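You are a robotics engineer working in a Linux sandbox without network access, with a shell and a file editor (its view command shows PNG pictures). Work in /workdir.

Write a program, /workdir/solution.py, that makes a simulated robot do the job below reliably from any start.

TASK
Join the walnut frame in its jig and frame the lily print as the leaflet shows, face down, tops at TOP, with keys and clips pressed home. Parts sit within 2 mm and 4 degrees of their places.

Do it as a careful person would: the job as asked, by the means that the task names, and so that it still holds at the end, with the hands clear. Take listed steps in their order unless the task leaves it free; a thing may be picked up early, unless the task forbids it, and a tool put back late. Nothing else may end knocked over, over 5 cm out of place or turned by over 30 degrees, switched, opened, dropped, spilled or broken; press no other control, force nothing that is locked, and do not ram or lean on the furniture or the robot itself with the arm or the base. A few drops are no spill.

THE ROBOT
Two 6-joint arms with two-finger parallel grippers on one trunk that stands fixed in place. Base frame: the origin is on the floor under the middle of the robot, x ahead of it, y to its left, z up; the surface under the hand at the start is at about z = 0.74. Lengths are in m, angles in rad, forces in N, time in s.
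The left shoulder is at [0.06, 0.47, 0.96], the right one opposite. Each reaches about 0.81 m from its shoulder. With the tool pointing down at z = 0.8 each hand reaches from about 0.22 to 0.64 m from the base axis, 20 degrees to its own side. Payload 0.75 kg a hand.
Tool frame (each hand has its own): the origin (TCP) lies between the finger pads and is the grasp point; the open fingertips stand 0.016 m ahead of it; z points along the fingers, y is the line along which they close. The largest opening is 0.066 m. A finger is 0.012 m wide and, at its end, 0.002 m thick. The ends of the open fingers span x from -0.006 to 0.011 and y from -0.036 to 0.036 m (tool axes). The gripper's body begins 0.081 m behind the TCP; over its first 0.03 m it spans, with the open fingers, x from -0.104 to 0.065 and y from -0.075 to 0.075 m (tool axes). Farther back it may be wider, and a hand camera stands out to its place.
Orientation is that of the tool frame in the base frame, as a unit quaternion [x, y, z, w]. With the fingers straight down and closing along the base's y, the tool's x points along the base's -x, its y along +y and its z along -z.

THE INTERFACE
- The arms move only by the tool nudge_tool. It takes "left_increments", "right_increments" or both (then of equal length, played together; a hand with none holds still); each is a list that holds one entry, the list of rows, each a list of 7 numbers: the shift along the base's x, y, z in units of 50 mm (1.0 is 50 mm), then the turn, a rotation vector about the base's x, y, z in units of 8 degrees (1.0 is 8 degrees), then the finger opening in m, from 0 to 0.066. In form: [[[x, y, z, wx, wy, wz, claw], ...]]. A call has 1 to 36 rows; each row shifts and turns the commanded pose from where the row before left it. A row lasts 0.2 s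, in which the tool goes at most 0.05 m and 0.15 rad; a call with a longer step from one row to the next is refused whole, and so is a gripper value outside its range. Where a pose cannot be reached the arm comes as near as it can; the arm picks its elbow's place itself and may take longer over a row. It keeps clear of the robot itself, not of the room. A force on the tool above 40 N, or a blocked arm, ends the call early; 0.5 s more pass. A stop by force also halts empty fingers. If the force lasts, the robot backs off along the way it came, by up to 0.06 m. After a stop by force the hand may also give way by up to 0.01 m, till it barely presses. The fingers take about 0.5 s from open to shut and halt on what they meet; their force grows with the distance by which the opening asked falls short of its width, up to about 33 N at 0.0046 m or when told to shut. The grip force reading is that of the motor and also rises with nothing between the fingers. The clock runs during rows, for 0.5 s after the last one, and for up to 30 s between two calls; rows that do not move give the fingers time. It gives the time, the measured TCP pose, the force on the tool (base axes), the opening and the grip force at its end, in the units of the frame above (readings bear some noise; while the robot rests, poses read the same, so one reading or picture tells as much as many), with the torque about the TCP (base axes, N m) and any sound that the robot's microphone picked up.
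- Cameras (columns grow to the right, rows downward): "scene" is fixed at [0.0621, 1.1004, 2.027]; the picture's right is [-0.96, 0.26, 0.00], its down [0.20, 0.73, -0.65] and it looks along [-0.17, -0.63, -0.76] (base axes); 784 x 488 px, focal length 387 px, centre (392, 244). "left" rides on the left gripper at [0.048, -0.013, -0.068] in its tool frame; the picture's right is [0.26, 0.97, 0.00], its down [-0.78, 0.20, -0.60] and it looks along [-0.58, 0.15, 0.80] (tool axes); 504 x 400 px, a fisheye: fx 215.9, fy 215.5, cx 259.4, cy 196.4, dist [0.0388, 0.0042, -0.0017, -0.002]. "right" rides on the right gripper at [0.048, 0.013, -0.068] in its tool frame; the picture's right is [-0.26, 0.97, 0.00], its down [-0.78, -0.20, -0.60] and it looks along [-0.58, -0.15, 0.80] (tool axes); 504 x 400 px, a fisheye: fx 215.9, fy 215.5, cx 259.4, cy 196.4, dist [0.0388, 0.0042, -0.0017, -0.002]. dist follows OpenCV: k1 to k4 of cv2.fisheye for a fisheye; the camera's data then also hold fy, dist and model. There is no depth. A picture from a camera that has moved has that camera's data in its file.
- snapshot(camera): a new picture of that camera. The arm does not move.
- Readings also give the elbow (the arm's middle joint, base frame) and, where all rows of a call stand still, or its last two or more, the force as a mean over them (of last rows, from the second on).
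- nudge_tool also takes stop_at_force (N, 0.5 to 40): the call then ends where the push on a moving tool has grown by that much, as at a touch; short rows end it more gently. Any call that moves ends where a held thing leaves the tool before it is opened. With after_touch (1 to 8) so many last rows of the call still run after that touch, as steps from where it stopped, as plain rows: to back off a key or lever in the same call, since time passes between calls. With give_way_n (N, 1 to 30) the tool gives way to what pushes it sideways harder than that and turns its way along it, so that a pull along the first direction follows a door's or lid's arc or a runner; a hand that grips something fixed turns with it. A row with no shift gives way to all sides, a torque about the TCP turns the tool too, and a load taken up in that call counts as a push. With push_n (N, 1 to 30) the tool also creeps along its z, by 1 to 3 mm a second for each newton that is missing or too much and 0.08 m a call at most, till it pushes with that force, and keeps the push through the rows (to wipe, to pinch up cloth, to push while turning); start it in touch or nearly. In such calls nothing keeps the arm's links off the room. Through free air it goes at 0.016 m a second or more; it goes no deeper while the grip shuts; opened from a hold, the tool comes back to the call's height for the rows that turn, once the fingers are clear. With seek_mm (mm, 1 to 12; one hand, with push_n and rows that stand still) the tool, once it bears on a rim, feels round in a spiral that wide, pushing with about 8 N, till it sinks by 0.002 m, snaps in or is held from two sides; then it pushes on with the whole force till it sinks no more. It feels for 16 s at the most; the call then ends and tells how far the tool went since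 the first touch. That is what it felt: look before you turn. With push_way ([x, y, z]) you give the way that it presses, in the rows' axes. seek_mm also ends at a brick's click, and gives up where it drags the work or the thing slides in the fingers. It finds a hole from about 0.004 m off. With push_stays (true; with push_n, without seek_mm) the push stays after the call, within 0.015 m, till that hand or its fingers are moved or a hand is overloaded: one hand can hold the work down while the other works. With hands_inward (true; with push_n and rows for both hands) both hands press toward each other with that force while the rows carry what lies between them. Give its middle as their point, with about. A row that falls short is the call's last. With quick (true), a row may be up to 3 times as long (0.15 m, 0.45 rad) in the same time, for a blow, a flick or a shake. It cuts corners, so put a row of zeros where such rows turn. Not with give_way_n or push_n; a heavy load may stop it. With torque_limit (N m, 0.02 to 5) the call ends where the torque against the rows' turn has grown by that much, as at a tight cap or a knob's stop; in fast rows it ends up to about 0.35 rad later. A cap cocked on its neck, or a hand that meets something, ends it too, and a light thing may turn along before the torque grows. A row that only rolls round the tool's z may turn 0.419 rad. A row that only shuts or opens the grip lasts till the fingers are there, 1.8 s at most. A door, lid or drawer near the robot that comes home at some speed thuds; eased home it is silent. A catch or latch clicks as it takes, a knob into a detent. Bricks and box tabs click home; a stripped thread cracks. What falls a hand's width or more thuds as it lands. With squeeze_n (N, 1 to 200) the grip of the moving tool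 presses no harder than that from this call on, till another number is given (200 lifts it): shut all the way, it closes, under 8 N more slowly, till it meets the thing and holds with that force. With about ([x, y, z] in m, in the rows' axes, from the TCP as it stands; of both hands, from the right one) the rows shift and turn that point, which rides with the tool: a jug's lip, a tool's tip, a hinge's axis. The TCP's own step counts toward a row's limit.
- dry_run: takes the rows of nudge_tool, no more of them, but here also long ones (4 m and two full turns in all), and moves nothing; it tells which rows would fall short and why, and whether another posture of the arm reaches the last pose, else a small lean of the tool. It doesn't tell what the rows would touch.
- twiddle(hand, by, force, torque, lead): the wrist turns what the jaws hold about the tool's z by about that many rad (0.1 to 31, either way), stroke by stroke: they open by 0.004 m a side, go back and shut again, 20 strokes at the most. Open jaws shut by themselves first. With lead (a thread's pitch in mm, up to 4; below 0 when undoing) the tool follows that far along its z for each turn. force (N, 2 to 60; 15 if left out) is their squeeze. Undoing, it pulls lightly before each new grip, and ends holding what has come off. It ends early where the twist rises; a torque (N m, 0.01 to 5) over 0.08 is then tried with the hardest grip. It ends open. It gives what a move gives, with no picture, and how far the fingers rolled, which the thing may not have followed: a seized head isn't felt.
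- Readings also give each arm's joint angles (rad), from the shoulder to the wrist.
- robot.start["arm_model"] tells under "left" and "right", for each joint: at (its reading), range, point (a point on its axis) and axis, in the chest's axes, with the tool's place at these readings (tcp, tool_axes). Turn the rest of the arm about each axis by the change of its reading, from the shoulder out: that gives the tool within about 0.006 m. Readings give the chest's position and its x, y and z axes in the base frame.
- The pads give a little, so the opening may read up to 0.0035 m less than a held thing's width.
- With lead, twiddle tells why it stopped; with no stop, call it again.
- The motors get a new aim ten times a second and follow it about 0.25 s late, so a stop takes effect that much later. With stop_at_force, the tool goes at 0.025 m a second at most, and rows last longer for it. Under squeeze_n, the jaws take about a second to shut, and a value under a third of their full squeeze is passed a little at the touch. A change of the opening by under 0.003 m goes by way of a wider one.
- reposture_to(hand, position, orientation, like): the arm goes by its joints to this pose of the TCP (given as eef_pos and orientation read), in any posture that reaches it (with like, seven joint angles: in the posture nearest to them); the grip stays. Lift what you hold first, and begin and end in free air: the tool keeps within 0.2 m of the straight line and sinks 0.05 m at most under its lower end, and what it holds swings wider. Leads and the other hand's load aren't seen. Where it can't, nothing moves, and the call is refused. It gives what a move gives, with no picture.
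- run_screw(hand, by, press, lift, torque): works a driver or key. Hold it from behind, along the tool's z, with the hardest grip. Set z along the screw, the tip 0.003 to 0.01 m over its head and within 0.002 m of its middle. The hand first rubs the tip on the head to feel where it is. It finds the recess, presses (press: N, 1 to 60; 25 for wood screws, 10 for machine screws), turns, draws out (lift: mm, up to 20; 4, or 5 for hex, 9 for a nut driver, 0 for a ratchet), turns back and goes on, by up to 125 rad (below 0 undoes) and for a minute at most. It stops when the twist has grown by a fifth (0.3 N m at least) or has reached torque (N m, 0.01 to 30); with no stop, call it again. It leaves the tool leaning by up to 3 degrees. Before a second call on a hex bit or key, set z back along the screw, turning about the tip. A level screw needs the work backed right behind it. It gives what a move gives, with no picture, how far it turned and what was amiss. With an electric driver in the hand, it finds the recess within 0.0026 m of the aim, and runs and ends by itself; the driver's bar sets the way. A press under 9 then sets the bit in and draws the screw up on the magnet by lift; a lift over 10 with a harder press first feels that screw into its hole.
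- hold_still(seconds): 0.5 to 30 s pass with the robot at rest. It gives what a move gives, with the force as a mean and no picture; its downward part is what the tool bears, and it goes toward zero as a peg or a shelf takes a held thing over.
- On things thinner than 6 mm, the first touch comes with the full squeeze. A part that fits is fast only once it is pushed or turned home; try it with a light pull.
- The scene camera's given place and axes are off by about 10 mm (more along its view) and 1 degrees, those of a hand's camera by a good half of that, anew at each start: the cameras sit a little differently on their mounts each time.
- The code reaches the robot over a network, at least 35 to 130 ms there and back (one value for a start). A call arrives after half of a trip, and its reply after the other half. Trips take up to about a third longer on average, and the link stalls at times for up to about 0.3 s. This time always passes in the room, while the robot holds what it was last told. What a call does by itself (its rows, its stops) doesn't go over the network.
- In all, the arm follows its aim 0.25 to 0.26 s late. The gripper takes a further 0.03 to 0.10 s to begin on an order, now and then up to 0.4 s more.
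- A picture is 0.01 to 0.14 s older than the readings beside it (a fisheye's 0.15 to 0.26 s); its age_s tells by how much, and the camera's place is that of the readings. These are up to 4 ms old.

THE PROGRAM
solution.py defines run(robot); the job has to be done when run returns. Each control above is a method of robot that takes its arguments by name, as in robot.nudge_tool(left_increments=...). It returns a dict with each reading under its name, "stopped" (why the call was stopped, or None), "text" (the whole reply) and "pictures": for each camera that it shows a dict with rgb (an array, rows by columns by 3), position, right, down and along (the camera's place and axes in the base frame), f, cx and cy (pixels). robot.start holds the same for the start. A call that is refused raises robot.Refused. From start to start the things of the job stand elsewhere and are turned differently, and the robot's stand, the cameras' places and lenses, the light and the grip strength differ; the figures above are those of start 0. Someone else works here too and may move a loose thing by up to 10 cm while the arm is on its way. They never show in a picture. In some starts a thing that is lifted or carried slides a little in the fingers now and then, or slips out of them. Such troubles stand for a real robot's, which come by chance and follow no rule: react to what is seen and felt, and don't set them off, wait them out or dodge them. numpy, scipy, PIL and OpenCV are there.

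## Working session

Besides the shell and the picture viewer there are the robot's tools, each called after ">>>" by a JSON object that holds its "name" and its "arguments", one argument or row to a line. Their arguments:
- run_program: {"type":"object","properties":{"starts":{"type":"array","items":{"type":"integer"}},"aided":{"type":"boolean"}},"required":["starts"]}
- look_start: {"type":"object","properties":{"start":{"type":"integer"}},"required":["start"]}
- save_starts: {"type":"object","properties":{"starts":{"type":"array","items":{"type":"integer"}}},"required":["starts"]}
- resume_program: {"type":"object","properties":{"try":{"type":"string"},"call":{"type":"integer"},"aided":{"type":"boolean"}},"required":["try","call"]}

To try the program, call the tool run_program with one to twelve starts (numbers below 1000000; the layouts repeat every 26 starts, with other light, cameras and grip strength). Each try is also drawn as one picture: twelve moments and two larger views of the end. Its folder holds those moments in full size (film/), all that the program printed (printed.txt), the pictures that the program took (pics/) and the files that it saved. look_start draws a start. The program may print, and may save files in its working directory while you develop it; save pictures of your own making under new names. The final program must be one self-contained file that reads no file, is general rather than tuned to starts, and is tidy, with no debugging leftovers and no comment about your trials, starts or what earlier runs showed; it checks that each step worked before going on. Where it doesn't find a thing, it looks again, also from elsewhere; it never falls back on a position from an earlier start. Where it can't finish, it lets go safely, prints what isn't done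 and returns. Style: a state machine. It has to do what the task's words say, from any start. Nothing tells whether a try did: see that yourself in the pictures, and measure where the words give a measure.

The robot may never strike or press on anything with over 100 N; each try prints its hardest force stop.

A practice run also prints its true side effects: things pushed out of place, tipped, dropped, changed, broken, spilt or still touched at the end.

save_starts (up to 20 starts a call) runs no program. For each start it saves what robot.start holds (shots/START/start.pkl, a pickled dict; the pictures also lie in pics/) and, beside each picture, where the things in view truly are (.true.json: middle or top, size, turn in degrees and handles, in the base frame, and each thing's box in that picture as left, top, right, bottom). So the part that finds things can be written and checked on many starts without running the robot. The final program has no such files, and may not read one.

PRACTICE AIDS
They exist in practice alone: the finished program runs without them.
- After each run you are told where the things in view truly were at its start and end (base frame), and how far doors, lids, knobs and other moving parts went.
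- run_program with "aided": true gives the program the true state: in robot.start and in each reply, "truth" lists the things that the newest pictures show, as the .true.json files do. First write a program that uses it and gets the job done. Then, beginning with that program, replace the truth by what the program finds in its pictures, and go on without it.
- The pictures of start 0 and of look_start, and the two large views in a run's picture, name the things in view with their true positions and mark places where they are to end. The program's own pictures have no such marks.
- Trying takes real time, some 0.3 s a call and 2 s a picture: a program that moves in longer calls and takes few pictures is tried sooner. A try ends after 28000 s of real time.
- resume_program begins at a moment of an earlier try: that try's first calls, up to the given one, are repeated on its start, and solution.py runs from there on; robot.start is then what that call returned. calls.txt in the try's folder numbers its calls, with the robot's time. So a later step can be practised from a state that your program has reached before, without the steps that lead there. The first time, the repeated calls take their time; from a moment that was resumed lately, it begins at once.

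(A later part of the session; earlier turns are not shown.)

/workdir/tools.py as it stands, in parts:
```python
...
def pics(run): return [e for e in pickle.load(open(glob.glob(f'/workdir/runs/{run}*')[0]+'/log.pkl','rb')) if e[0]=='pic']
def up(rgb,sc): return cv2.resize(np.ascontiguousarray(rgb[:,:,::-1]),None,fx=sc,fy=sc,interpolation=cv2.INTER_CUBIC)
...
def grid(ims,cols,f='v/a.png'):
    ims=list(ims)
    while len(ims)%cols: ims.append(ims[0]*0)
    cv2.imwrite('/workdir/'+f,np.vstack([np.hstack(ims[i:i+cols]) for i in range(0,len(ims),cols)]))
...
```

```bash
cd /workdir && cat tools.py shapefit.py fitfing.py
```

```text
exec(open('/workdir/src/a_kin.py').read())
import pickle,glob,json
np.set_printoptions(precision=2,suppress=True,linewidth=200)
KK=np.array([215.9,215.5,259.4,196.4]);DD=np.array([0.0388,0.0042,-0.0017,-0.002])
def proj(P,K=KK,D=DD):
    P=np.atleast_2d(P);r=np.hypot(P[:,0],P[:,1])+1e-12;t=np.arctan2(r,P[:,2]);t2=np.minimum(t,1.45)**2
    td=t*(1+t2*(D[0]+t2*(D[1]+t2*(D[2]+t2*D[3]))))
    return P[:,:2]*(td/r)[:,None]*K[:2]+K[2:]
def unproj(uv,K=KK,D=DD):
    m=(np.atleast_2d(uv)-K[2:])/K[:2];td=np.hypot(*m.T)+1e-12;t=td.copy()
    for _ in range(8):
        t2=t*t;t=td/(1+t2*(D[0]+t2*(D[1]+t2*(D[2]+t2*D[3]))))
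    return np.c_[m*(np.sin(t)/td)[:,None],np.cos(t)]
def campose(p):
    u,_,v=np.linalg.svd(np.column_stack([p['right'],p['down'],p['along']]));return pose(p['position'],u@v)
def pics(run): return [e for e in pickle.load(open(glob.glob(f'/workdir/runs/{run}*')[0]+'/log.pkl','rb')) if e[0]=='pic']
def up(rgb,sc): return cv2.resize(np.ascontiguousarray(rgb[:,:,::-1]),None,fx=sc,fy=sc,interpolation=cv2.INTER_CUBIC)
def drawseg(im,C,segs,sc,col=(0,255,0)):
    for a,b in segs:
        P=apply(inv(C),np.linspace(a,b,12));uv=(proj(P)+.5)*sc-.5
        if (P[:,2]>0).all(): cv2.polylines(im,[np.round(uv*16).astype(np.int32)],False,col,1,cv2.LINE_AA,4)
def loop(pts): pts=np.array(pts,float);return [(pts[i],pts[(i+1)%len(pts)]) for i in range(len(pts))]
def grid(ims,cols,f='v/a.png'):
    ims=list(ims)
    while len(ims)%cols: ims.append(ims[0]*0)
    cv2.imwrite('/workdir/'+f,np.vstack([np.hstack(ims[i:i+cols]) for i in range(0,len(ims),cols)]))
def ortho(rgb,C,T,xr,yr,res):
    xs=np.arange(xr[0],xr[1],res);ys=np.arange(yr[1],yr[0],-res);G=np.stack(np.meshgrid(xs,ys),-1).reshape(-1,2)
    uv=proj(apply(inv(C)@T,np.c_[G,np.zeros(len(G))])).reshape(len(ys),len(xs),2).astype(np.float32)
    return cv2.remap(np.ascontiguousarray(rgb[:,:,::-1]),uv[...,0],uv[...,1],cv2.INTER_CUBIC)
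from scipy.optimize import least_squares
def prep(rgb): return cv2.GaussianBlur(rgb.astype(np.float32),(0,0),.7)
def search(img,uv,n,reach,minstr=2.5,pol=None):
    s=np.arange(-reach-1,reach+1.01,.5);t=n[:,::-1]*[1,-1];pr=0
    for o in(-1,0,1):
        g=((uv+o*t)[:,None]+s[None,:,None]*n[:,None]).astype(np.float32)
        pr=pr+cv2.remap(img,g[...,0],g[...,1],cv2.INTER_CUBIC,borderMode=cv2.BORDER_REPLICATE)/3
    d=pr[:,2:]-pr[:,:-2];m=np.linalg.norm(d,axis=2)/1.73;s=s[1:-1]
    if pol is not None: m=m*((d.sum(2)*pol[:,None])>=0)
    pk=(m[:,1:-1]>m[:,:-2])&(m[:,1:-1]>=m[:,2:])
    sc=pk*m[:,1:-1]*np.exp(-.5*(s[1:-1]/(reach*.7))**2);k=sc.argmax(1)+1;i=np.arange(len(uv))
    a,b,c=m[i,k-1],m[i,k],m[i,k+1]
    off=s[k]+.25*(a-c)/np.minimum(a-2*b+c,-1e-6)
    return off,np.where((sc.max(1)>0)&(b>minstr),b,0)
def inimg(uv,m=4): return (uv[:,0]>m)&(uv[:,0]<503-m)&(uv[:,1]>m)&(uv[:,1]<399-m)&(np.hypot(uv[:,0]-259.4,uv[:,1]-196.4)<248-m)
def gn(res,x,iters=3,eps=1e-5,prior=None,c=.5):
    for _ in range(iters):
        r=res(x);J=np.stack([(res(x+eps*e)-r)/eps for e in np.eye(len(x))],1)
        w=1/(1+(r/c)**2);H=J.T@(J*w[:,None]);g=J.T@(w*r)
        if prior is not None: H=H+np.diag(1/prior[1]**2);g=g+(x-prior[0])/prior[1]**2
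        x=x-np.linalg.solve(H,g)
    return x,r,H
from t4 import *
exec(open('/workdir/src/b_shape.py').read())
def shapefit(build,G0,Gs,views,step,reaches,lens=False,hollow=True,psig=np.r_[[.02]*3,[.1]*3],lenssig=np.array([.02,3,3,.02]),LENS=None,verbose=True):
    """views: dict(rgb,valid,V = camera pose in the object frame,cam)"""
    G0=np.array(G0,float);G=G0.copy();Gs=np.array(Gs,float);nG=len(G)
    cams=sorted(set(v['cam'] for v in views));Ls={c:(LENS[c] if LENS else np.zeros(4)) for c in cams}
    def pj(P,l): return proj(P,KK*[1+l[0],1+l[0],1,1]+[0,0,l[1],l[2]],DD+[l[3],0,0,0])
    for v in views: v['im']=v.get('im',prep(v['rgb']));v['V0']=v['V'].copy()
    for reach in reaches:
        S=Shape(build(G),step)
        def P_(G):
            V=np.vstack([np.array(s,float) for s in build(G)])*MM;return V[S.ends[:,0]]+S.shares*(V[S.ends[:,1]]-V[S.ends[:,0]])
        for v in views:
            ix,ol=S.edges_seen(v['V'][:3,3])
            if not hollow: ix=ix[~S.hollow[ix]]
            if 'keep' in v: ix=ix[v['keep'](S.points[ix])]
            Vi=inv(v['V']);l=Ls[v['cam']];uv=pj(apply(Vi,S.points[ix]),l);t=unit(pj(apply(Vi,S.points[ix]+1e-4*S.tangents[ix]),l)-uv);n=t[:,::-1]*[1,-1]
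            off,st=search(v['im'],uv,n,reach);ok=(st>0)&(samp(v['valid'].astype(np.float32),uv)>.99)
            v['m']=(ix[ok],(uv+off[:,None]*n)[ok],n[ok],np.minimum(st[ok]/10,1))
        for it in range(2):
            N=nG+4*len(cams)+6*len(views);H=np.zeros((N,N));g=np.zeros(N);P0=P_(G);dP=[(P_(G+.01*e)-P0) for e in np.eye(nG)]
            H[:nG,:nG]+=np.diag(1/Gs**2);g[:nG]+=(G-G0)/Gs**2
            for j,c in enumerate(cams):
                i=nG+4*j+np.arange(4);ls=lenssig if lens else lenssig*1e-5;H[i,i]+=1/ls**2;g[i]+=Ls[c]/ls**2*lens
            for i,v in enumerate(views):
                ix,tg,n,w0=v['m'];l=Ls[v['cam']]
                f=lambda P,l,V:((pj(apply(inv(V),P[ix]),l)-tg)*n).sum(1)/.7
                r=f(P0,l,v['V'])
                J=[(f(P0+d,l,v['V'])-r)/.01 for d in dP]+[(f(P0,l+1e-4*e,v['V'])-r)/1e-4 for e in np.eye(4)]+[(f(P0,l,dC(v['V'],1e-6*e))-r)/1e-6 for e in np.eye(6)]
                J=np.stack(J,1);w=w0/(1+(r/(reach*.4))**2);k=np.r_[:nG,nG+4*cams.index(v['cam'])+np.arange(4),nG+4*len(cams)+6*i+np.arange(6)]
                H[np.ix_(k,k)]+=J.T@(J*w[:,None]);g[k]+=J.T@(w*r);H[k[-6:],k[-6:]]+=1/psig**2;v['r']=r*.7
                g[k[-6:]]+=np.r_[v['V'][:3,3]-v['V0'][:3,3],rotvec(v['V'][:3,:3]@v['V0'][:3,:3].T)]/psig**2
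                v['H']=(J.T@(J*w[:,None]))[-6:,-6:]
            d=-np.linalg.solve(H,g);G=G+d[:nG]
            for j,c in enumerate(cams): Ls[c]=Ls[c]+d[nG+4*j:nG+4*j+4]
            for i,v in enumerate(views): v['V']=dC(v['V'],d[nG+4*len(cams)+6*i:][:6])
        if verbose: print(reach,G,round(np.median(np.abs(np.concatenate([v['r'] for v in views]))),3))
    return G,Ls,Shape(build(G),step)
def overlay(v,S,sc,gamma=1):
    im=up((255*(v['rgb']/255.)**gamma).astype(np.uint8),sc);ix,ol=S.edges_seen(v['V'][:3,3]);uv=proj(apply(inv(v['V']),S.points[ix]))
    for p,o in zip((uv+.5)*sc-.5,ol): cv2.circle(im,tuple(np.round(p*16).astype(int)),12,(0,255,0) if o else (255,255,0),-1,cv2.LINE_AA,4)
    return im,(uv.mean(0)+.5)*sc
def cropat(im,c,w,h): return cv2.getRectSubPix(im,(w,h),(float(round(c[0]))+.5,float(round(c[1]))+.5))
OFF={(4,'left'):[34.3,20.3,-26.8,-108.6,10.3,5.9],(4,'right'):[4.5,11.5,-24.3,-21.8,38.7,70.6],(0,'left'):[-6.6,-16.5,21.5,32.,-19.3,18.7],(0,'right'):[-32.9,0.3,-9.1,69.3,35.4,3.3],(3,'left'):[-5.1,-18.4,25.2,38.3,-28.1,-14.4],(3,'right'):[-21.8,-17.9,19.9,73.8,-15.8,21.2]}
ST=pickle.load(open('/workdir/shots/4/start.pkl','rb'));KIN={h:Kinematics(h,ST) for h in HANDS}
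CIRC=inimg(np.stack(np.meshgrid(np.arange(504),np.arange(400)),-1).reshape(-1,2)).reshape(400,504)
def mkview(e,s,O):
    h=e[1];C=KIN[h].forward(np.delete(e[4][h+'_joint angles'],2)+np.array(OFF[s,h])*1e-3)@MO[s,h]
    return dict(rgb=e[3]['rgb'],valid=CIRC&~fingermask(MO[s,h],e[4][h+'_grip_width']),V=inv(O)@C,cam=(s,h))
from tools import *
NOM={'left':pose([.04744,-.01289,-.06841],campose(dict(position=0,right=[.25655,.96653,-.00085],down=[-.776,.20545,-.59633],along=[-.5762,.15365,.80273]))[:3,:3]),
'right':pose([.04713,.01275,-.06708],campose(dict(position=0,right=[-.25618,.96663,.00026],down=[-.77588,-.20546,-.59649],along=[-.57653,-.15301,.80262]))[:3,:3])}
if __name__=='__main__':
  cams={}
  for s in range(26):
    d=pickle.load(open(f'shots/{s}/start.pkl','rb'))
    for h in HANDS: cams[s,h]=[(d['pictures'][h]['rgb'],.066)]
  for r,s in(('006_start0',0),('006_start3',3),('006_start4',4),('005',4)):
    for i,e in enumerate(pics(r)):
        if e[2]=='fing' and e[4][e[1]+'_grip_width']>.005 or (e[2]=='cal' and i%5==0): cams[s,e[1]].append((e[3]['rgb'],e[4][e[1]+'_grip_width']))
  print([g for _,g in cams[0,'left']])
  # tip xlo,xhi,z,y ; A end x,y ; C start y, end x,y ; apex x,z ; E end x
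  G=np.array([-4,7,15,0,-10,0,1.5,28,5,3,-8,-4.])*1e-3
  def segs(G):
    xl,xh,zt,yt,xa,ya,yc0,xc,yc,xp,zp,xe=G
    yy=lambda z:yt+(ya-yt)*(zt-z)/(zt+.055)
    return [([xl,yt,zt],[xa,ya,-.055],22),([xl,yt,zt],[xh,yt,zt],7),([xh,yc0,zt],[xc,yc,-.035],22),([xp,yy(zp),zp],[xe,yy(-.05),-.05],0)]
  def pts(G,g):
    P=[];T=[]
    for sg in(1,-1):
        for a,b,n in segs(G):
            if n==0: continue
            p=np.linspace(a,b,n+2)[1:-1]+[0,g/2,0];P.append(p*[1,sg,1]);T.append(np.tile(unit(np.subtract(b,a))*[1,sg,1],(n,1)))
    return np.vstack(P),np.vstack(T)
  def Mof(h,x): return pose(NOM[h][:3,3]+x[:3],rot(x[3:])@NOM[h][:3,:3])
  X_={k:np.zeros(6) for k in cams};IM={k:[prep(255*(r/255.)**.7) for r,_ in v] for k,v in cams.items()}
  def geo(k,x,G,g):
    P,T=pts(G,g);Mi=inv(Mof(k[1],x));uv=proj(apply(Mi,P));t=unit(proj(apply(Mi,P+T*1e-4))-uv);n=t[:,::-1]*[1,-1]
    cen=proj(apply(Mi,np.c_[np.full(len(P),.004),np.sign(P[:,1])*g/2,np.minimum(P[:,2],0)]))
    n*=np.sign(((uv-cen)*n).sum(1))[:,None]
    return uv,n
  def meas(k,x,G,reach):
    out=[]
    for im,(r,g) in zip(IM[k],cams[k]):
        uv,n=geo(k,x,G,g)
        off,st=search(im,uv,n,reach,5,np.ones(len(uv)));ok=(st>0)&inimg(uv)
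        if g<.045:
            P,_=pts(G,g);near=(P[:,1]*NOM[k[1]][1,3]>0)|(g<.025);ok&=~(near&(np.arange(len(P))%51<29))
        out.append((g,ok,(uv+off[:,None]*n)[ok],n[ok]))
    return out
  def res(k,x,G,ms):
    Mi=inv(Mof(k[1],x));return np.concatenate([((proj(apply(Mi,pts(G,g)[0][ok]))-tg)*n).sum(1) for g,ok,tg,n in ms])/.5
  sig=np.r_[[.003]*3,[.006]*3]
  for k in cams:
    best=None;im=ndimage.gaussian_filter(np.log(cams[k][0][0].max(2)+10.),1.5)
    for d in np.stack(np.meshgrid(*[np.arange(-.009,.0091,.0015)]*3),-1).reshape(-1,3)[::2]:
        uv,n=geo(k,np.r_[d,0,0,0],G,.066)
        f=lambda p:ndimage.map_coordinates(im,p.T[::-1],order=1)
        sc=np.clip(f(uv+3*n)-f(uv-3*n),-.5,.5).sum()
        if best is None or sc>best[0]: best=(sc,d)
    X_[k][:3]=best[1]
  for reach in(7,5,4,3,2,2,1.5,1.5):
    ms={k:meas(k,X_[k],G,reach) for k in cams}
    for it in range(2):
        nG=len(G);H=np.eye(nG+6*len(cams))*1e3;g=np.zeros(len(H));R=[]
        for i,k in enumerate(cams):
            z=np.r_[G,X_[k]];f=lambda z:res(k,z[nG:],z[:nG],ms[k]);r=f(z);J=np.stack([(f(z+1e-6*e)-r)/1e-6 for e in np.eye(len(z))],1)
            w=1/(1+(r/(reach*.5))**2);ix=np.r_[:nG,nG+6*i:nG+6*i+6];H[np.ix_(ix,ix)]+=J.T@(J*w[:,None]);g[ix]+=J.T@(w*r)
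            H[ix[nG:],ix[nG:]]+=1/sig**2;g[ix[nG:]]+=X_[k]/sig**2;R.append(r)
        d=-np.linalg.solve(H,g);G=G+d[:nG]
        for i,k in enumerate(cams): X_[k]=X_[k]+d[nG+6*i:nG+6*i+6]
    print(reach,G*1e3,np.median(np.abs(np.concatenate(R)))*.5)
  A=np.array(list(X_.values()));print(A.mean(0)*1e3,A.std(0)*1e3,np.abs(A).max(0)*1e3);print(A[::2].mean(0)*1e3,A[1::2].mean(0)*1e3)
  print(np.array([np.median(np.abs(r))*.5 for r in R]))
  pickle.dump({k:Mof(k[1],x) for k,x in X_.items()},open('mounts.pkl','wb'))
  ims=[]
  for k,j in(((4,'right'),-6),((4,'right'),-3),((1,'left'),0)):
    r,g=cams[k][j];im=up((255*(r/255.)**.6).astype(np.uint8),2.5)
    for sg in(1,-1): drawseg(im,Mof(k[1],X_[k]),[((np.array(a)+[0,g/2,0])*[1,sg,1],(np.array(b)+[0,g/2,0])*[1,sg,1]) for a,b,_ in segs(G)],2.5)
    ims.append(im[300:900,330:1000])
  grid(ims,3)
```

View /workdir/start0/pics/000_scene.png

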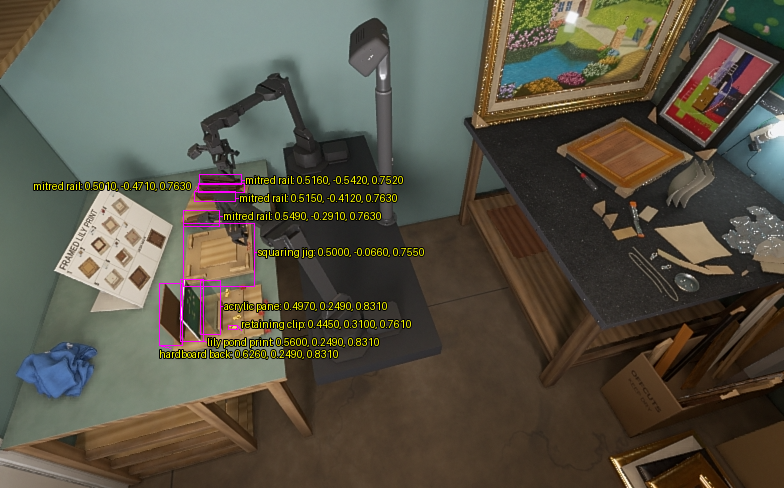

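```bash
cd /workdir && cat sheet.py t4.py t5.py t9.py t10.py && python3 - <<'E'
from tools import *
P=pics('004')
print([(i,e[1][0],e[2]) for i,e in enumerate(P)])
grid([up(P[i][3]['rgb'],1) for i in (0,5,12,19,25,30,32,34,35)],3)
E
```

```text
import sys,pickle,cv2,numpy as np,glob
run=glob.glob(f'runs/{sys.argv[1]}*')[0];tags=sys.argv[2].split(',');cols=int(sys.argv[3]);sc=float(sys.argv[4])
crop=[int(v) for v in sys.argv[5].split(',')] if len(sys.argv)>5 else None
L=[e for e in pickle.load(open(run+'/log.pkl','rb')) if e[0]=='pic']
ims=[]
for i,e in enumerate(L):
    if e[2] in tags or str(i) in tags:
        im=e[3]['rgb'][::-1,::-1,::-1]
        if crop: im=im[crop[1]:crop[3],crop[0]:crop[2]]
        im=cv2.resize(im,None,fx=sc,fy=sc,interpolation=cv2.INTER_CUBIC)
        cv2.putText(im,f'{i} {e[2]}',(4,16),0,.5,(0,255,255));ims.append(im)
while len(ims)%cols: ims.append(ims[0]*0)
cv2.imwrite('v/a.png',np.vstack([np.hstack(ims[i:i+cols]) for i in range(0,len(ims),cols)]))
from tools import *
from scipy.optimize import minimize
MO=pickle.load(open('mounts.pkl','rb'))
def fingermask(M,g,grow=5):
    m=np.zeros((400,504),np.uint8)
    hulls=[[[-1.3,-.2,16.4],[8.5,-.2,16.4],[-1.3,1.8,16.4],[8.5,1.8,16.4],[-29,7,-60],[23.5,7,-60],[23.5,36,-60],[-29,20,-60]],
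           [[-29,7,-55],[23,6,-38],[23,30,-38],[33,6,-48],[33,36,-48],[33,6,-66],[33,38,-66],[-29,6,-90],[-29,38,-90]]]
    for sg in(1,-1):
        for H in hulls:
            H=(np.array(H)*1e-3+[0,g/2,0])*[1,sg,1];P=np.vstack([np.linspace(a,b,8) for a in H for b in H])
            cv2.fillConvexPoly(m,cv2.convexHull(np.round(proj(apply(inv(M),P))).astype(np.int32)),1)
    return cv2.dilate(m,np.ones((grow,grow),np.uint8))>0
def readT(e): return pose(e[4][e[1]+'_eef_pos'],Rotation.from_quat(e[4][e[1]+'_orientation']).as_matrix())
def samp(im,uv): return ndimage.map_coordinates(im,uv.T[::-1],order=1,cval=0)
def dC(C,x): return pose(C[:3,3]+x[:3],rot(x[3:])@C[:3,:3])
if __name__=='__main__':
  out=[]
  ring=lambda a,z:np.vstack([np.linspace(p,q,30) for p,q in loop([[i*a,j*a,z] for i,j in[(1,1),(1,-1),(-1,-1),(-1,1)]])])
  for s in(0,3,4):
    for e in pics(f'006_start{s}'):
        if e[2]!='cal': continue
        h=e[1];M=MO[s,h];C=readT(e)@M;rgb=e[3]['rgb']
        J=pose({0:[.5,-.066,.74],3:[.45,-.066,.74],4:[.5,-.016,.74]}[s])
        f=cv2.GaussianBlur(rgb.astype(np.float32),(0,0),1)+4
        G=np.stack(np.meshgrid(np.arange(504),np.arange(400)),-1).reshape(-1,2)
        valid=~fingermask(M,.066)&inimg(G).reshape(400,504)
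        w=np.clip((np.log(f[...,0]/f[...,1])-.06)/.06,-1,1)*valid
        x=np.zeros(6)
        for sg,d in((7,.012),(4,.007),(2,.004),(1,.002)):
            wb=cv2.GaussianBlur(w,(0,0),sg);pi=apply(J,ring(.135-d,.018));po=apply(J,ring(.135+d,.018));pb=apply(J,ring(.135+d,0))
            def cost(x):
                Ci=inv(dC(C,x*[.01,.01,.01,.05,.05,.05]))
                return -(samp(wb,proj(apply(Ci,pi)))-np.minimum(samp(wb,proj(apply(Ci,po))),samp(wb,proj(apply(Ci,pb))))).sum()+x@x*.7
            x=minimize(cost,x,method='Powell',options=dict(xtol=.02,ftol=1e-3)).x
        out.append(dict(s=s,h=h,rgb=rgb,valid=valid,C=dC(C,x*[.01,.01,.01,.05,.05,.05]),J=J,M=M,e=e))
  pickle.dump(out,open('cal.pkl','wb'))
  sc=[(samp(o['valid'].astype(float),proj(apply(inv(o['C'])@o['J'],np.vstack([ring(.135,.018),ring(.1,.018)])))).mean()) for o in out]
  ims=[]
  for i in np.argsort(sc)[::-1][:2]:
    o=out[i];im=ortho(o['rgb'],o['C'],shifted(o['J'],[0,0,.018]),(-.15,.15),(-.15,.15),.0004);print(o['C'][:3,3]-o['J'][:3,3])
    for k in range(-14,15):
        p=int(375+k*25);cv2.line(im,(p,370),(p,380+(k%5==0)*8),(255,0,0));cv2.line(im,(370,p),(380+(k%5==0)*8,p),(255,0,0))
    ims.append(im[:750,:750])
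  grid(ims,2)
from shapefit import *
def build(G):
    a,zb,p,zp,fi,fo,fe,zt,ch,c2,c3=G
    S=[block(-a,a,-a,a,0,zb,c2),block(-p,p,-p,p,zb,zp,c3)]
    for k in range(4):
        R=turn(Z,90*k)
        S+=[np.array(block(fi,fo,-fo,-fe,zb,zt,ch))@R.T,np.array(block(fi,fo,fe,fi,zb,zt,ch))@R.T]
    return S
for lens in (False,):
  V=pickle.load(open('cal.pkl','rb'))
  for v in V: v['V']=inv(v['J'])@v['C'];v['cam']=(v['s'],v['h']);v['keep']=lambda P:P[:,2]>.001
  G,Ls,S=shapefit(build,[135,16,72.5,21,108.9,122,45.6,30,3,.5,.5],[.001]*11,V,6,[8,6,5,4,4,3,3],verbose=False)
  G,Ls,S=shapefit(build,G,[.001,2,2,2,2,2,2,.001,1,.1,.1],V,5,[3,3,3,3,2,2,2,2,1.5,1.5],lens=lens,hollow=False,verbose=False)
  print(G,np.median(np.abs(np.concatenate([v['r'] for v in V]))))
  if lens:
    for c in Ls: print(c,Ls[c]*[100,1,1,100])
print(np.array([np.median(np.abs(v['r'])) for v in V]))
for v in V: del v["keep"]
pickle.dump(V,open('cal2.pkl','wb'))
grid([cropat(*overlay(V[i],S,3),900,800) for i in (3,30)],2)
from shapefit import *
def build(G):
    yo,yi,yr,zl,m,w0,w1,d,zp,ch=G
    u=np.array([-1,1])/2**.5;n=np.array([-1,-1])/2**.5;o=np.array([107.5,-17]);c=o+u*m
    a0,a1,b0,b1=c-u*w0/2,c-u*w1/2+n*d,c+u*w0/2,c+u*w1/2+n*d
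    mi=lambda y:np.array([90.5-y,y]);F=np.array([-1,1])
    S=[prism([mi(yo),mi(yr),mi(yr)*F,mi(yo)*F],0,zp),prism([mi(yr),mi(yi),mi(yi)*F,mi(yr)*F],0,zl)]
    core=[[a1[0],yo],a1,b1,[b1[0]-3,yr]]
    S.append(prism([[b1[0],yo],[b1[0],yr],[-b1[0],yr],[-b1[0],yo]],zp,24))
    for f in(1,F):
        S+=[prism(np.array(p)*f,zp,24) for p in([[b1[0],yo],[a1[0],yo],a1,b1],[[a1[0],yo],mi(yo),a0,a1],[b1,b0,mi(yr),[b1[0],yr]])]
    return S
L=pics('004');O=pose([.495,-.241,.751])
V=[mkview(L[i],4,O) for i in range(11)]
G=[-17,17,10,15,22,6.5,12.5,9,8,1]
for v in V: v['keep']=lambda P:P[:,2]>.001
G,_,S=shapefit(build,G,[.001]*10,V,1.5,[6,4,3],hollow=False,psig=np.r_[[.001]*3,[.002]*3],verbose=False)
G,_,S=shapefit(build,G,[.001,.001]+[2]*8,V,1.5,[4,3,3,2,2,1.5],hollow=False,psig=np.r_[[.001]*3,[.002]*3])
ims=[]
for i in(0,1,2,4):
    im,_=overlay(V[i],S,5,.7);ims.append(cropat(im,proj(apply(inv(V[i]['V']),[[-.088,0,.018]]))[0]*5,500,450))
for i,xr in((1,(-.112,-.062)),(3,(-.112,-.062)),(7,(-.025,.025)),(8,(-.025,.025))):
    im=ortho((255*(V[i]['rgb']/255.)**.7).astype(np.uint8),V[i]['V'],pose([0,0,.024]),xr,(-.0225,.0225),.0001)[:450,:500].copy()
    for k in range(-20,21,5): cv2.line(im,(0,225-k*10),(10,225-k*10),(255,255,0))
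    for k in range(-110,30,5): x=int(round((k*1e-3-xr[0])*1e4));cv2.line(im,(x,0),(x,10),(255,255,0))
    ims.append(im)
grid(ims,4)
from shapefit import *
def key(G):
    w0,w1,d,h=G
    return [prism([(0,w0/2),(0,-w0/2),(s*d,w1/2),(s*d,-w1/2)],-h,h) for s in(1,-1)]
L=pics('004');O=pose([.315,.247,.748],turn(Z,153+45))
V=[mkview(L[i],4,O) for i in range(17,23)]
ps=np.r_[[.001]*3,[.002]*3]
for v in V: v['keep']=lambda P:P[:,2]>-1
G,_,S=shapefit(key,[6,12,9,8],[.001]*4,V,1,[6,4,3],hollow=False,psig=ps,verbose=False)
G,_,S=shapefit(key,G,[1]*4,V,1,[3,2,2,1.5],hollow=False,psig=ps)
print([(v['V'][:3,3]-mkview(L[17+i],4,O)['V'][:3,3])*1e3 for i,v in enumerate(V)])
ims=[cropat(*overlay(v,S,6),400,400) for v in V[:5]]
def clip(G):
    b,f,w,t,g0,g1,gw,gh,r,pl,wf=G
    a=np.radians([-90,-54,-18,18,54,90])
    plate=[(-b+w-w*np.cos(x),w*np.sin(x)) for x in a]+[(f-wf+wf*np.cos(x),wf*np.sin(x)) for x in a]
    return [prism(plate,0,t),block(g0,g1,-gw,gw,t,gh,.6),prism([(r*np.cos(x),r*np.sin(x)) for x in np.arange(10)*np.pi/5],-pl,0)]
G=[9,22,6,2,-7,7,4,11,2.3,7,5]
O=pose([.428-.0065,.324,.759]);V=[mkview(L[i],4,O) for i in(28,29,30,31)]
R=turn(Z,57+90)@turn(Y,17);O=pose(np.array([.37,.38,.758])-R@[.0065,0,.002],R);V+=[mkview(L[i],4,O) for i in range(23,28)]
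G,_,S=shapefit(clip,G,[.001]*11,V,1,[6,4,3],hollow=False,psig=ps,verbose=False)
G,_,S=shapefit(clip,G,[1]*11,V,1,[3,2,2,1.5],hollow=False,psig=ps)
ims+=[cropat(*overlay(V[i],S,6),400,400) for i in(0,2,4,6,7)]
grid(ims,5)
O=pose([.495,.299,.74]);ims=[]
for i,z in((30,.019),(32,.011),(34,.033),(35,.033)):
    v=mkview(L[i],4,O);im=ortho(v['rgb'],v['V'],pose([0,0,z]),(-.17,.17),(-.13,.13),.0005)[:520,:680].copy()
    for k in range(-16,17):
        cv2.line(im,(340+k*20,258),(340+k*20,262+(k%5==0)*8),(255,0,0));cv2.line(im,(338,260+k*20),(342+(k%5==0)*8,260+k*20),(255,0,0))
    ims.append(im)
grid(ims,2,'v/b.png')
[(0, 'r', 'railend'), (1, 'r', 'railend'), (2, 'r', 'railend'), (3, 'r', 'railend'), (4, 'r', 'railend'), (5, 'r', 'railend'), (6, 'r', 'railend'), (7, 'r', 'railmid'), (8, 'r', 'railmid'), (9, 'r', 'railmid'), (10, 'r', 'railmid'), (11, 'r', 'jigcorner'), (12, 'r', 'jigcorner'), (13, 'r', 'jigcorner'), (14, 'r', 'jigcorner'), (15, 'r', 'jig'), (16, 'r', 'jig'), (17, 'l', 'key'), (18, 'l', 'key'), (19, 'l', 'key'), (20, 'l', 'key'), (21, 'l', 'key'), (22, 'l', 'key'), (23, 'l', 'clip17'), (24, 'l', 'clip17'), (25, 'l', 'clip17'), (26, 'l', 'clip17'), (27, 'l', 'clip17'), (28, 'l', 'clip0'), (29, 'l', 'clip0'), (30, 'l', 'clip0'), (31, 'l', 'clip0'), (32, 'l', 'sheets'), (33, 'l', 'sheets'), (34, 'l', 'sheets'), (35, 'l', 'sheets'), (36, 'r', 'grip'), (37, 'r', 'grip'), (38, 'r', 'grip'), (39, 'r', 'grip'), (40, 'l', 'shut')]
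```

View /workdir/v/a.png

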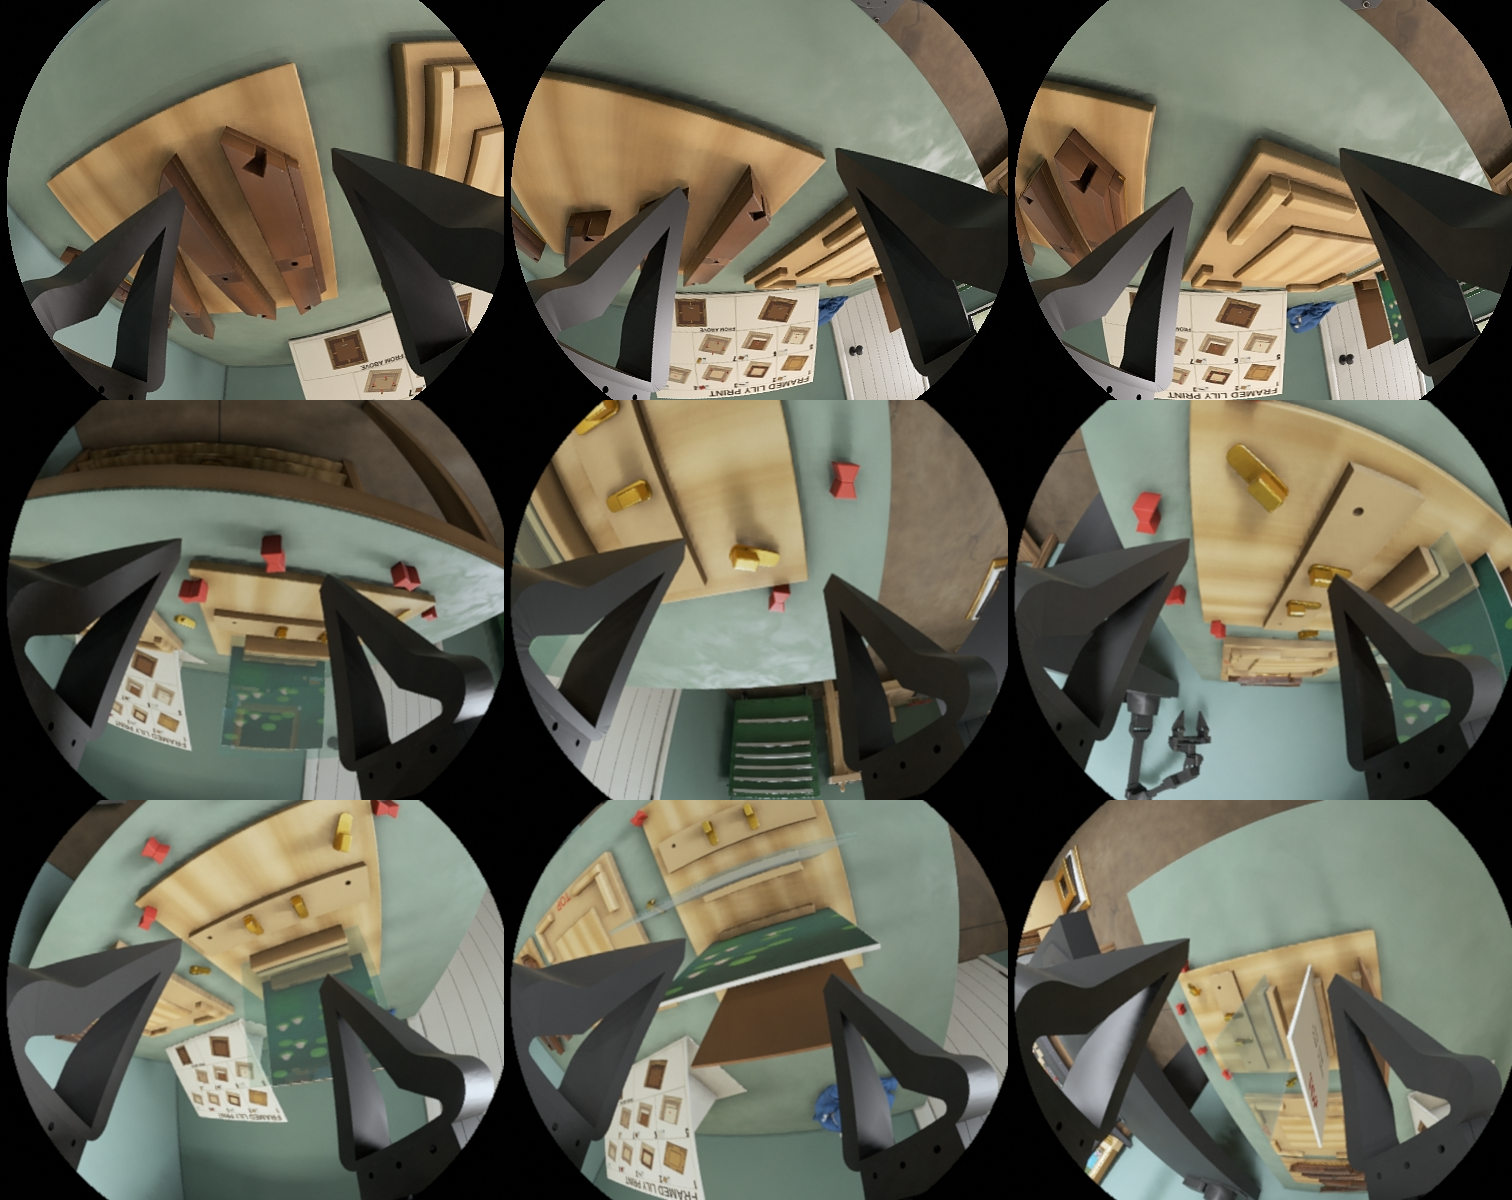

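```bash
cd /workdir && wc v/lay.txt && head -c 5000 v/lay.txt; python3 - <<'E'
import pickle
d=pickle.load(open('/workdir/shots/4/start.pkl','rb'))
print(d['arm_model']['left']['range'],d['arm_model']['right']['range'])
print([k for k in d]); print({k:v for k,v in d['pictures']['left'].items() if k!='rgb'});print({k:v for k,v in d['pictures']['scene'].items() if k!='rgb'})
E
```

```text
  234  3282 24317 v/lay.txt
--- 0 [0.3437, 0.0762, 0.9653] [0.3618, -0.2087, 1.039] [0.0, 0.0002, 0.9601] [0.06, 0.47, 0.0] [0.0621 1.1004 2.027 ]
   squaring [([0.5, -0.066, 0.755], -90.0, 0)] {(0.27, 0.27, 0.03)}
   mitred r [([0.516, -0.542, 0.752], -23.0, 0), ([0.549, -0.291, 0.763], -174.0, 0), ([0.515, -0.412, 0.763], -13.0, 0), ([0.501, -0.471, 0.763], -13.0, 0)] {(0.215, 0.034, 0.024)}
   acrylic  [([0.497, 0.249, 0.831], -90.0, 91)] {(0.159, 0.159, 0.002)}
   lily pon [([0.56, 0.249, 0.831], -90.0, 90)] {(0.159, 0.159, 0.003)}
   hardboar [([0.626, 0.249, 0.831], -90.0, 90)] {(0.159, 0.159, 0.007)}
   dovetail [([0.325, 0.35, 0.748], 138.0, 0), ([0.342, 0.278, 0.759], -57.0, 0), ([0.325, 0.229, 0.748], -126.0, 0), ([0.406, 0.143, 0.759], 131.0, 0)] {(0.021, 0.021, 0.016)}
   retainin [([0.445, 0.31, 0.761], 69.0, 0), ([0.428, 0.274, 0.761], -90.0, 0), ([0.428, 0.224, 0.761], -90.0, 0), ([0.465, 0.154, 0.758], -23.0, 17)] {(0.012, 0.031, 0.018)}
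  other set()
--- 1 [0.2766, 0.0829, 1.0664] [0.3313, -0.1214, 1.0316] [0.0, -0.0001, 0.9599] [0.06, 0.47, 0.0] [-0.6636  1.126   2.1338]
   squaring [([0.55, -0.066, 0.755], -90.0, 0)] {(0.27, 0.27, 0.03)}
   mitred r [([0.456, -0.275, 0.763], -171.0, 0), ([0.539, -0.334, 0.763], 10.0, 0), ([0.481, -0.489, 0.763], 104.0, 0), ([0.632, -0.502, 0.759], -11.0, 8)] {(0.215, 0.034, 0.024)}
   acrylic  [([0.547, 0.249, 0.831], -90.0, 91)] {(0.159, 0.159, 0.002)}
   lily pon [([0.61, 0.249, 0.831], -90.0, 90)] {(0.159, 0.159, 0.003)}
   hardboar [([0.676, 0.249, 0.831], -90.0, 90)] {(0.159, 0.159, 0.007)}
   dovetail [([0.425, 0.369, 0.748], 121.0, 0), ([0.355, 0.304, 0.748], -57.0, 0), ([0.425, 0.256, 0.759], -131.0, 0), ([0.454, 0.126, 0.748], -27.0, 0)] {(0.021, 0.021, 0.016)}
   retainin [([0.488, 0.37, 0.749], 119.0, 125), ([0.478, 0.274, 0.761], -90.0, 0), ([0.478, 0.224, 0.761], -90.0, 0), ([0.5, 0.113, 0.747], -161.0, 17)] {(0.012, 0.031, 0.018)}
  other set()
--- 2 [0.3741, 0.1851, 1.0083] [0.3658, -0.2005, 1.016] [0.0002, -0.0001, 0.9602] [0.06, 0.47, 0.0] [0.0307 0.9125 2.2072]
   squaring [] set()
   mitred r [([0.526, -0.293, 0.763], 162.0, 0), ([0.536, -0.372, 0.763], -3.0, 0), ([0.533, -0.432, 0.763], -3.0, 0), ([0.553, -0.543, 0.758], -172.0, 13)] {(0.215, 0.034, 0.024)}
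   acrylic  [([0.554, 0.256, 0.831], -92.0, 91)] {(0.159, 0.159, 0.002)}
   lily pon [([0.617, 0.254, 0.831], -92.0, 90)] {(0.159, 0.159, 0.003)}
   hardboar [([0.684, 0.252, 0.831], -92.0, 90)] {(0.159, 0.159, 0.007)}
   dovetail [([0.344, 0.373, 0.748], 148.0, 0), ([0.375, 0.285, 0.746], -83.0, 90), ([0.375, 0.224, 0.746], 81.0, 90), ([0.428, 0.15, 0.759], 99.0, 0)] {(0.021, 0.021, 0.016)}
   retainin [([0.504, 0.38, 0.747], -141.0, 17), ([0.487, 0.283, 0.761], -92.0, 0), ([0.485, 0.233, 0.761], -92.0, 0), ([0.514, 0.194, 0.761], 42.0, 4)] {(0.012, 0.031, 0.018)}
  other {'sheet board'}
--- 3 [0.3362, 0.1077, 1.0314] [0.3263, -0.1346, 1.0511] [0.0001, 0.0, 0.9601] [0.06, 0.47, 0.0] [0.0452 1.655  1.9431]
   squaring [([0.45, -0.066, 0.755], -90.0, 0)] {(0.27, 0.27, 0.03)}
   mitred r [([0.413, -0.275, 0.763], -2.0, 0), ([0.411, -0.334, 0.763], -2.0, 0), ([0.408, -0.394, 0.763], -2.0, 0), ([0.452, -0.484, 0.763], 167.0, 0)] {(0.215, 0.034, 0.024)}
   acrylic  [([0.459, 0.254, 0.831], -89.0, 91)] {(0.159, 0.159, 0.002)}
   lily pon [([0.523, 0.255, 0.831], -89.0, 90)] {(0.159, 0.159, 0.003)}
   hardboar [([0.589, 0.256, 0.831], -89.0, 90)] {(0.159, 0.159, 0.007)}
   dovetail [([0.332, 0.327, 0.759], -44.0, 0), ([0.265, 0.267, 0.748], 143.0, 0), ([0.333, 0.227, 0.759], -44.0, 0), ([0.286, 0.108, 0.748], -139.0, 0)] {(0.021, 0.021, 0.016)}
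   retainin [([0.419, 0.383, 0.745], 67.0, 100), ([0.391, 0.278, 0.761], -89.0, 0), ([0.345, 0.19, 0.758], 69.0, 17), ([0.347, 0.11, 0.747], -126.0, 17)] {(0.012, 0.031, 0.018)}
  other set()
--- 4 [0.3093, 0.1715, 1.0808] [0.33, -0.1242, 1.0453] [0.0001, 0.0, 0.9597] [0.06, 0.47, 0.0] [-0.8683  1.5101  2.3005]
   squaring [([0.5, -0.016, 0.755], -90.0, 0)] {(0.27, 0.27, 0.03)}
   mitred r [([0.495, -0.241, 0.763], 0.0, 0), ([0.501, -0.309, 0.763], -178.0, 0), ([0.553, -0.499, 0.752], 13.0, 0), ([0.57, -0.394, 0.763], 162.0, 0)] {(0.215, 0.034, 0.024)}
   acrylic  [([0.497, 0.299, 0.831], -90.0, 91)] {(0.159, 0.159, 0.002)}
   lily pon [([0.56, 0.299, 0.831], -90.0, 90)] {(0.159, 0.159, 0.003)}
   hardboar [([0.626, 0.299, 0.831], -90.0, 90)] {(0.159, 0.159, 0.007)}
   dovetail [([0.362, 0.42, 0.748], 24.0, 0), ([0.314, 0.345, 0.748], -143.0, 0), ([0.315, 0.247, 0.748], 153.0, 0), ([0.358, 0.193, 0.759], -115.0, 0)] {(0.021, 0.021, 0.016)}
   retainin [([0.37, 0.38, 0.758], 57.0, 17), ([0.428, 0.324, 0.761], -90.0, 0), ([0.428, 0.274, 0.761], -90.0, 0), ([0.481, 0.158, 0.745], 137.0, 100)] {(0.012, 0.031, 0.018)}
  other set()
--- 5 [0.3864, 0.1553, 0.9653] [0.3072, -0.1747, 1.0766] [0.0001, -0.0, 0.96] [0.06, 0.47, 0.0] [-0.1897  1.0536  2.1873]
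   squaring [] set()
   mitred r [([0.603, -0.262, 0.763], 6.0, 0), ([0.609, -0.321, 0.763], 6.0, 0), ([0.616, -0.381, 0.763], 6.0, [[-3.05433, 3.05433], [-1.81514, 1.22173], [0.0, 0.0], [0.03491, 3.10669], [-3.05433, 3.05433], [-1.8326, 2.19911], [-3.05433, 3.05433]] [[-3.05433, 3.05433], [-1.81514, 1.22173], [0.0, 0.0], [0.03491, 3.10669], [-3.05433, 3.05433], [-1.8326, 2.19911], [-3.05433, 3.05433]]
['stopped', 'text', 'time', 'left_eef_pos', 'left_orientation', 'left_contact_force', 'left_ft_torque', 'left_grip_width', 'left_gripper_force', 'left_joint angles', 'left_elbow', 'right_eef_pos', 'right_orientation', 'right_contact_force', 'right_ft_torque', 'right_grip_width', 'right_gripper_force', 'right_joint angles', 'right_elbow', 'chest position', 'chest axes', 'pictures', 'arm_model']
{'position': array([0.2625, 0.1571, 1.1495]), 'right': array([-0.252 ,  0.9677,  0.0109]), 'down': array([0.7813, 0.1968, 0.5922]), 'along': array([ 0.5709,  0.1578, -0.8057]), 'f': 215.9, 'cx': 259.4, 'cy': 196.4, 'fy': 215.5, 'dist': array([ 0.0388,  0.0042, -0.0017, -0.002 ]), 'model': 'fisheye', 'age_s': 0.227}
{'position': array([-0.8683,  1.5101,  2.3005]), 'right': array([-0.9781, -0.2083,  0.    ]), 'down': array([-0.1393,  0.6541, -0.7434]), 'along': array([ 0.1549, -0.7271, -0.6688]), 'f': 498.7, 'cx': 392.0, 'cy': 244.0, 'age_s': 0.018}
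```

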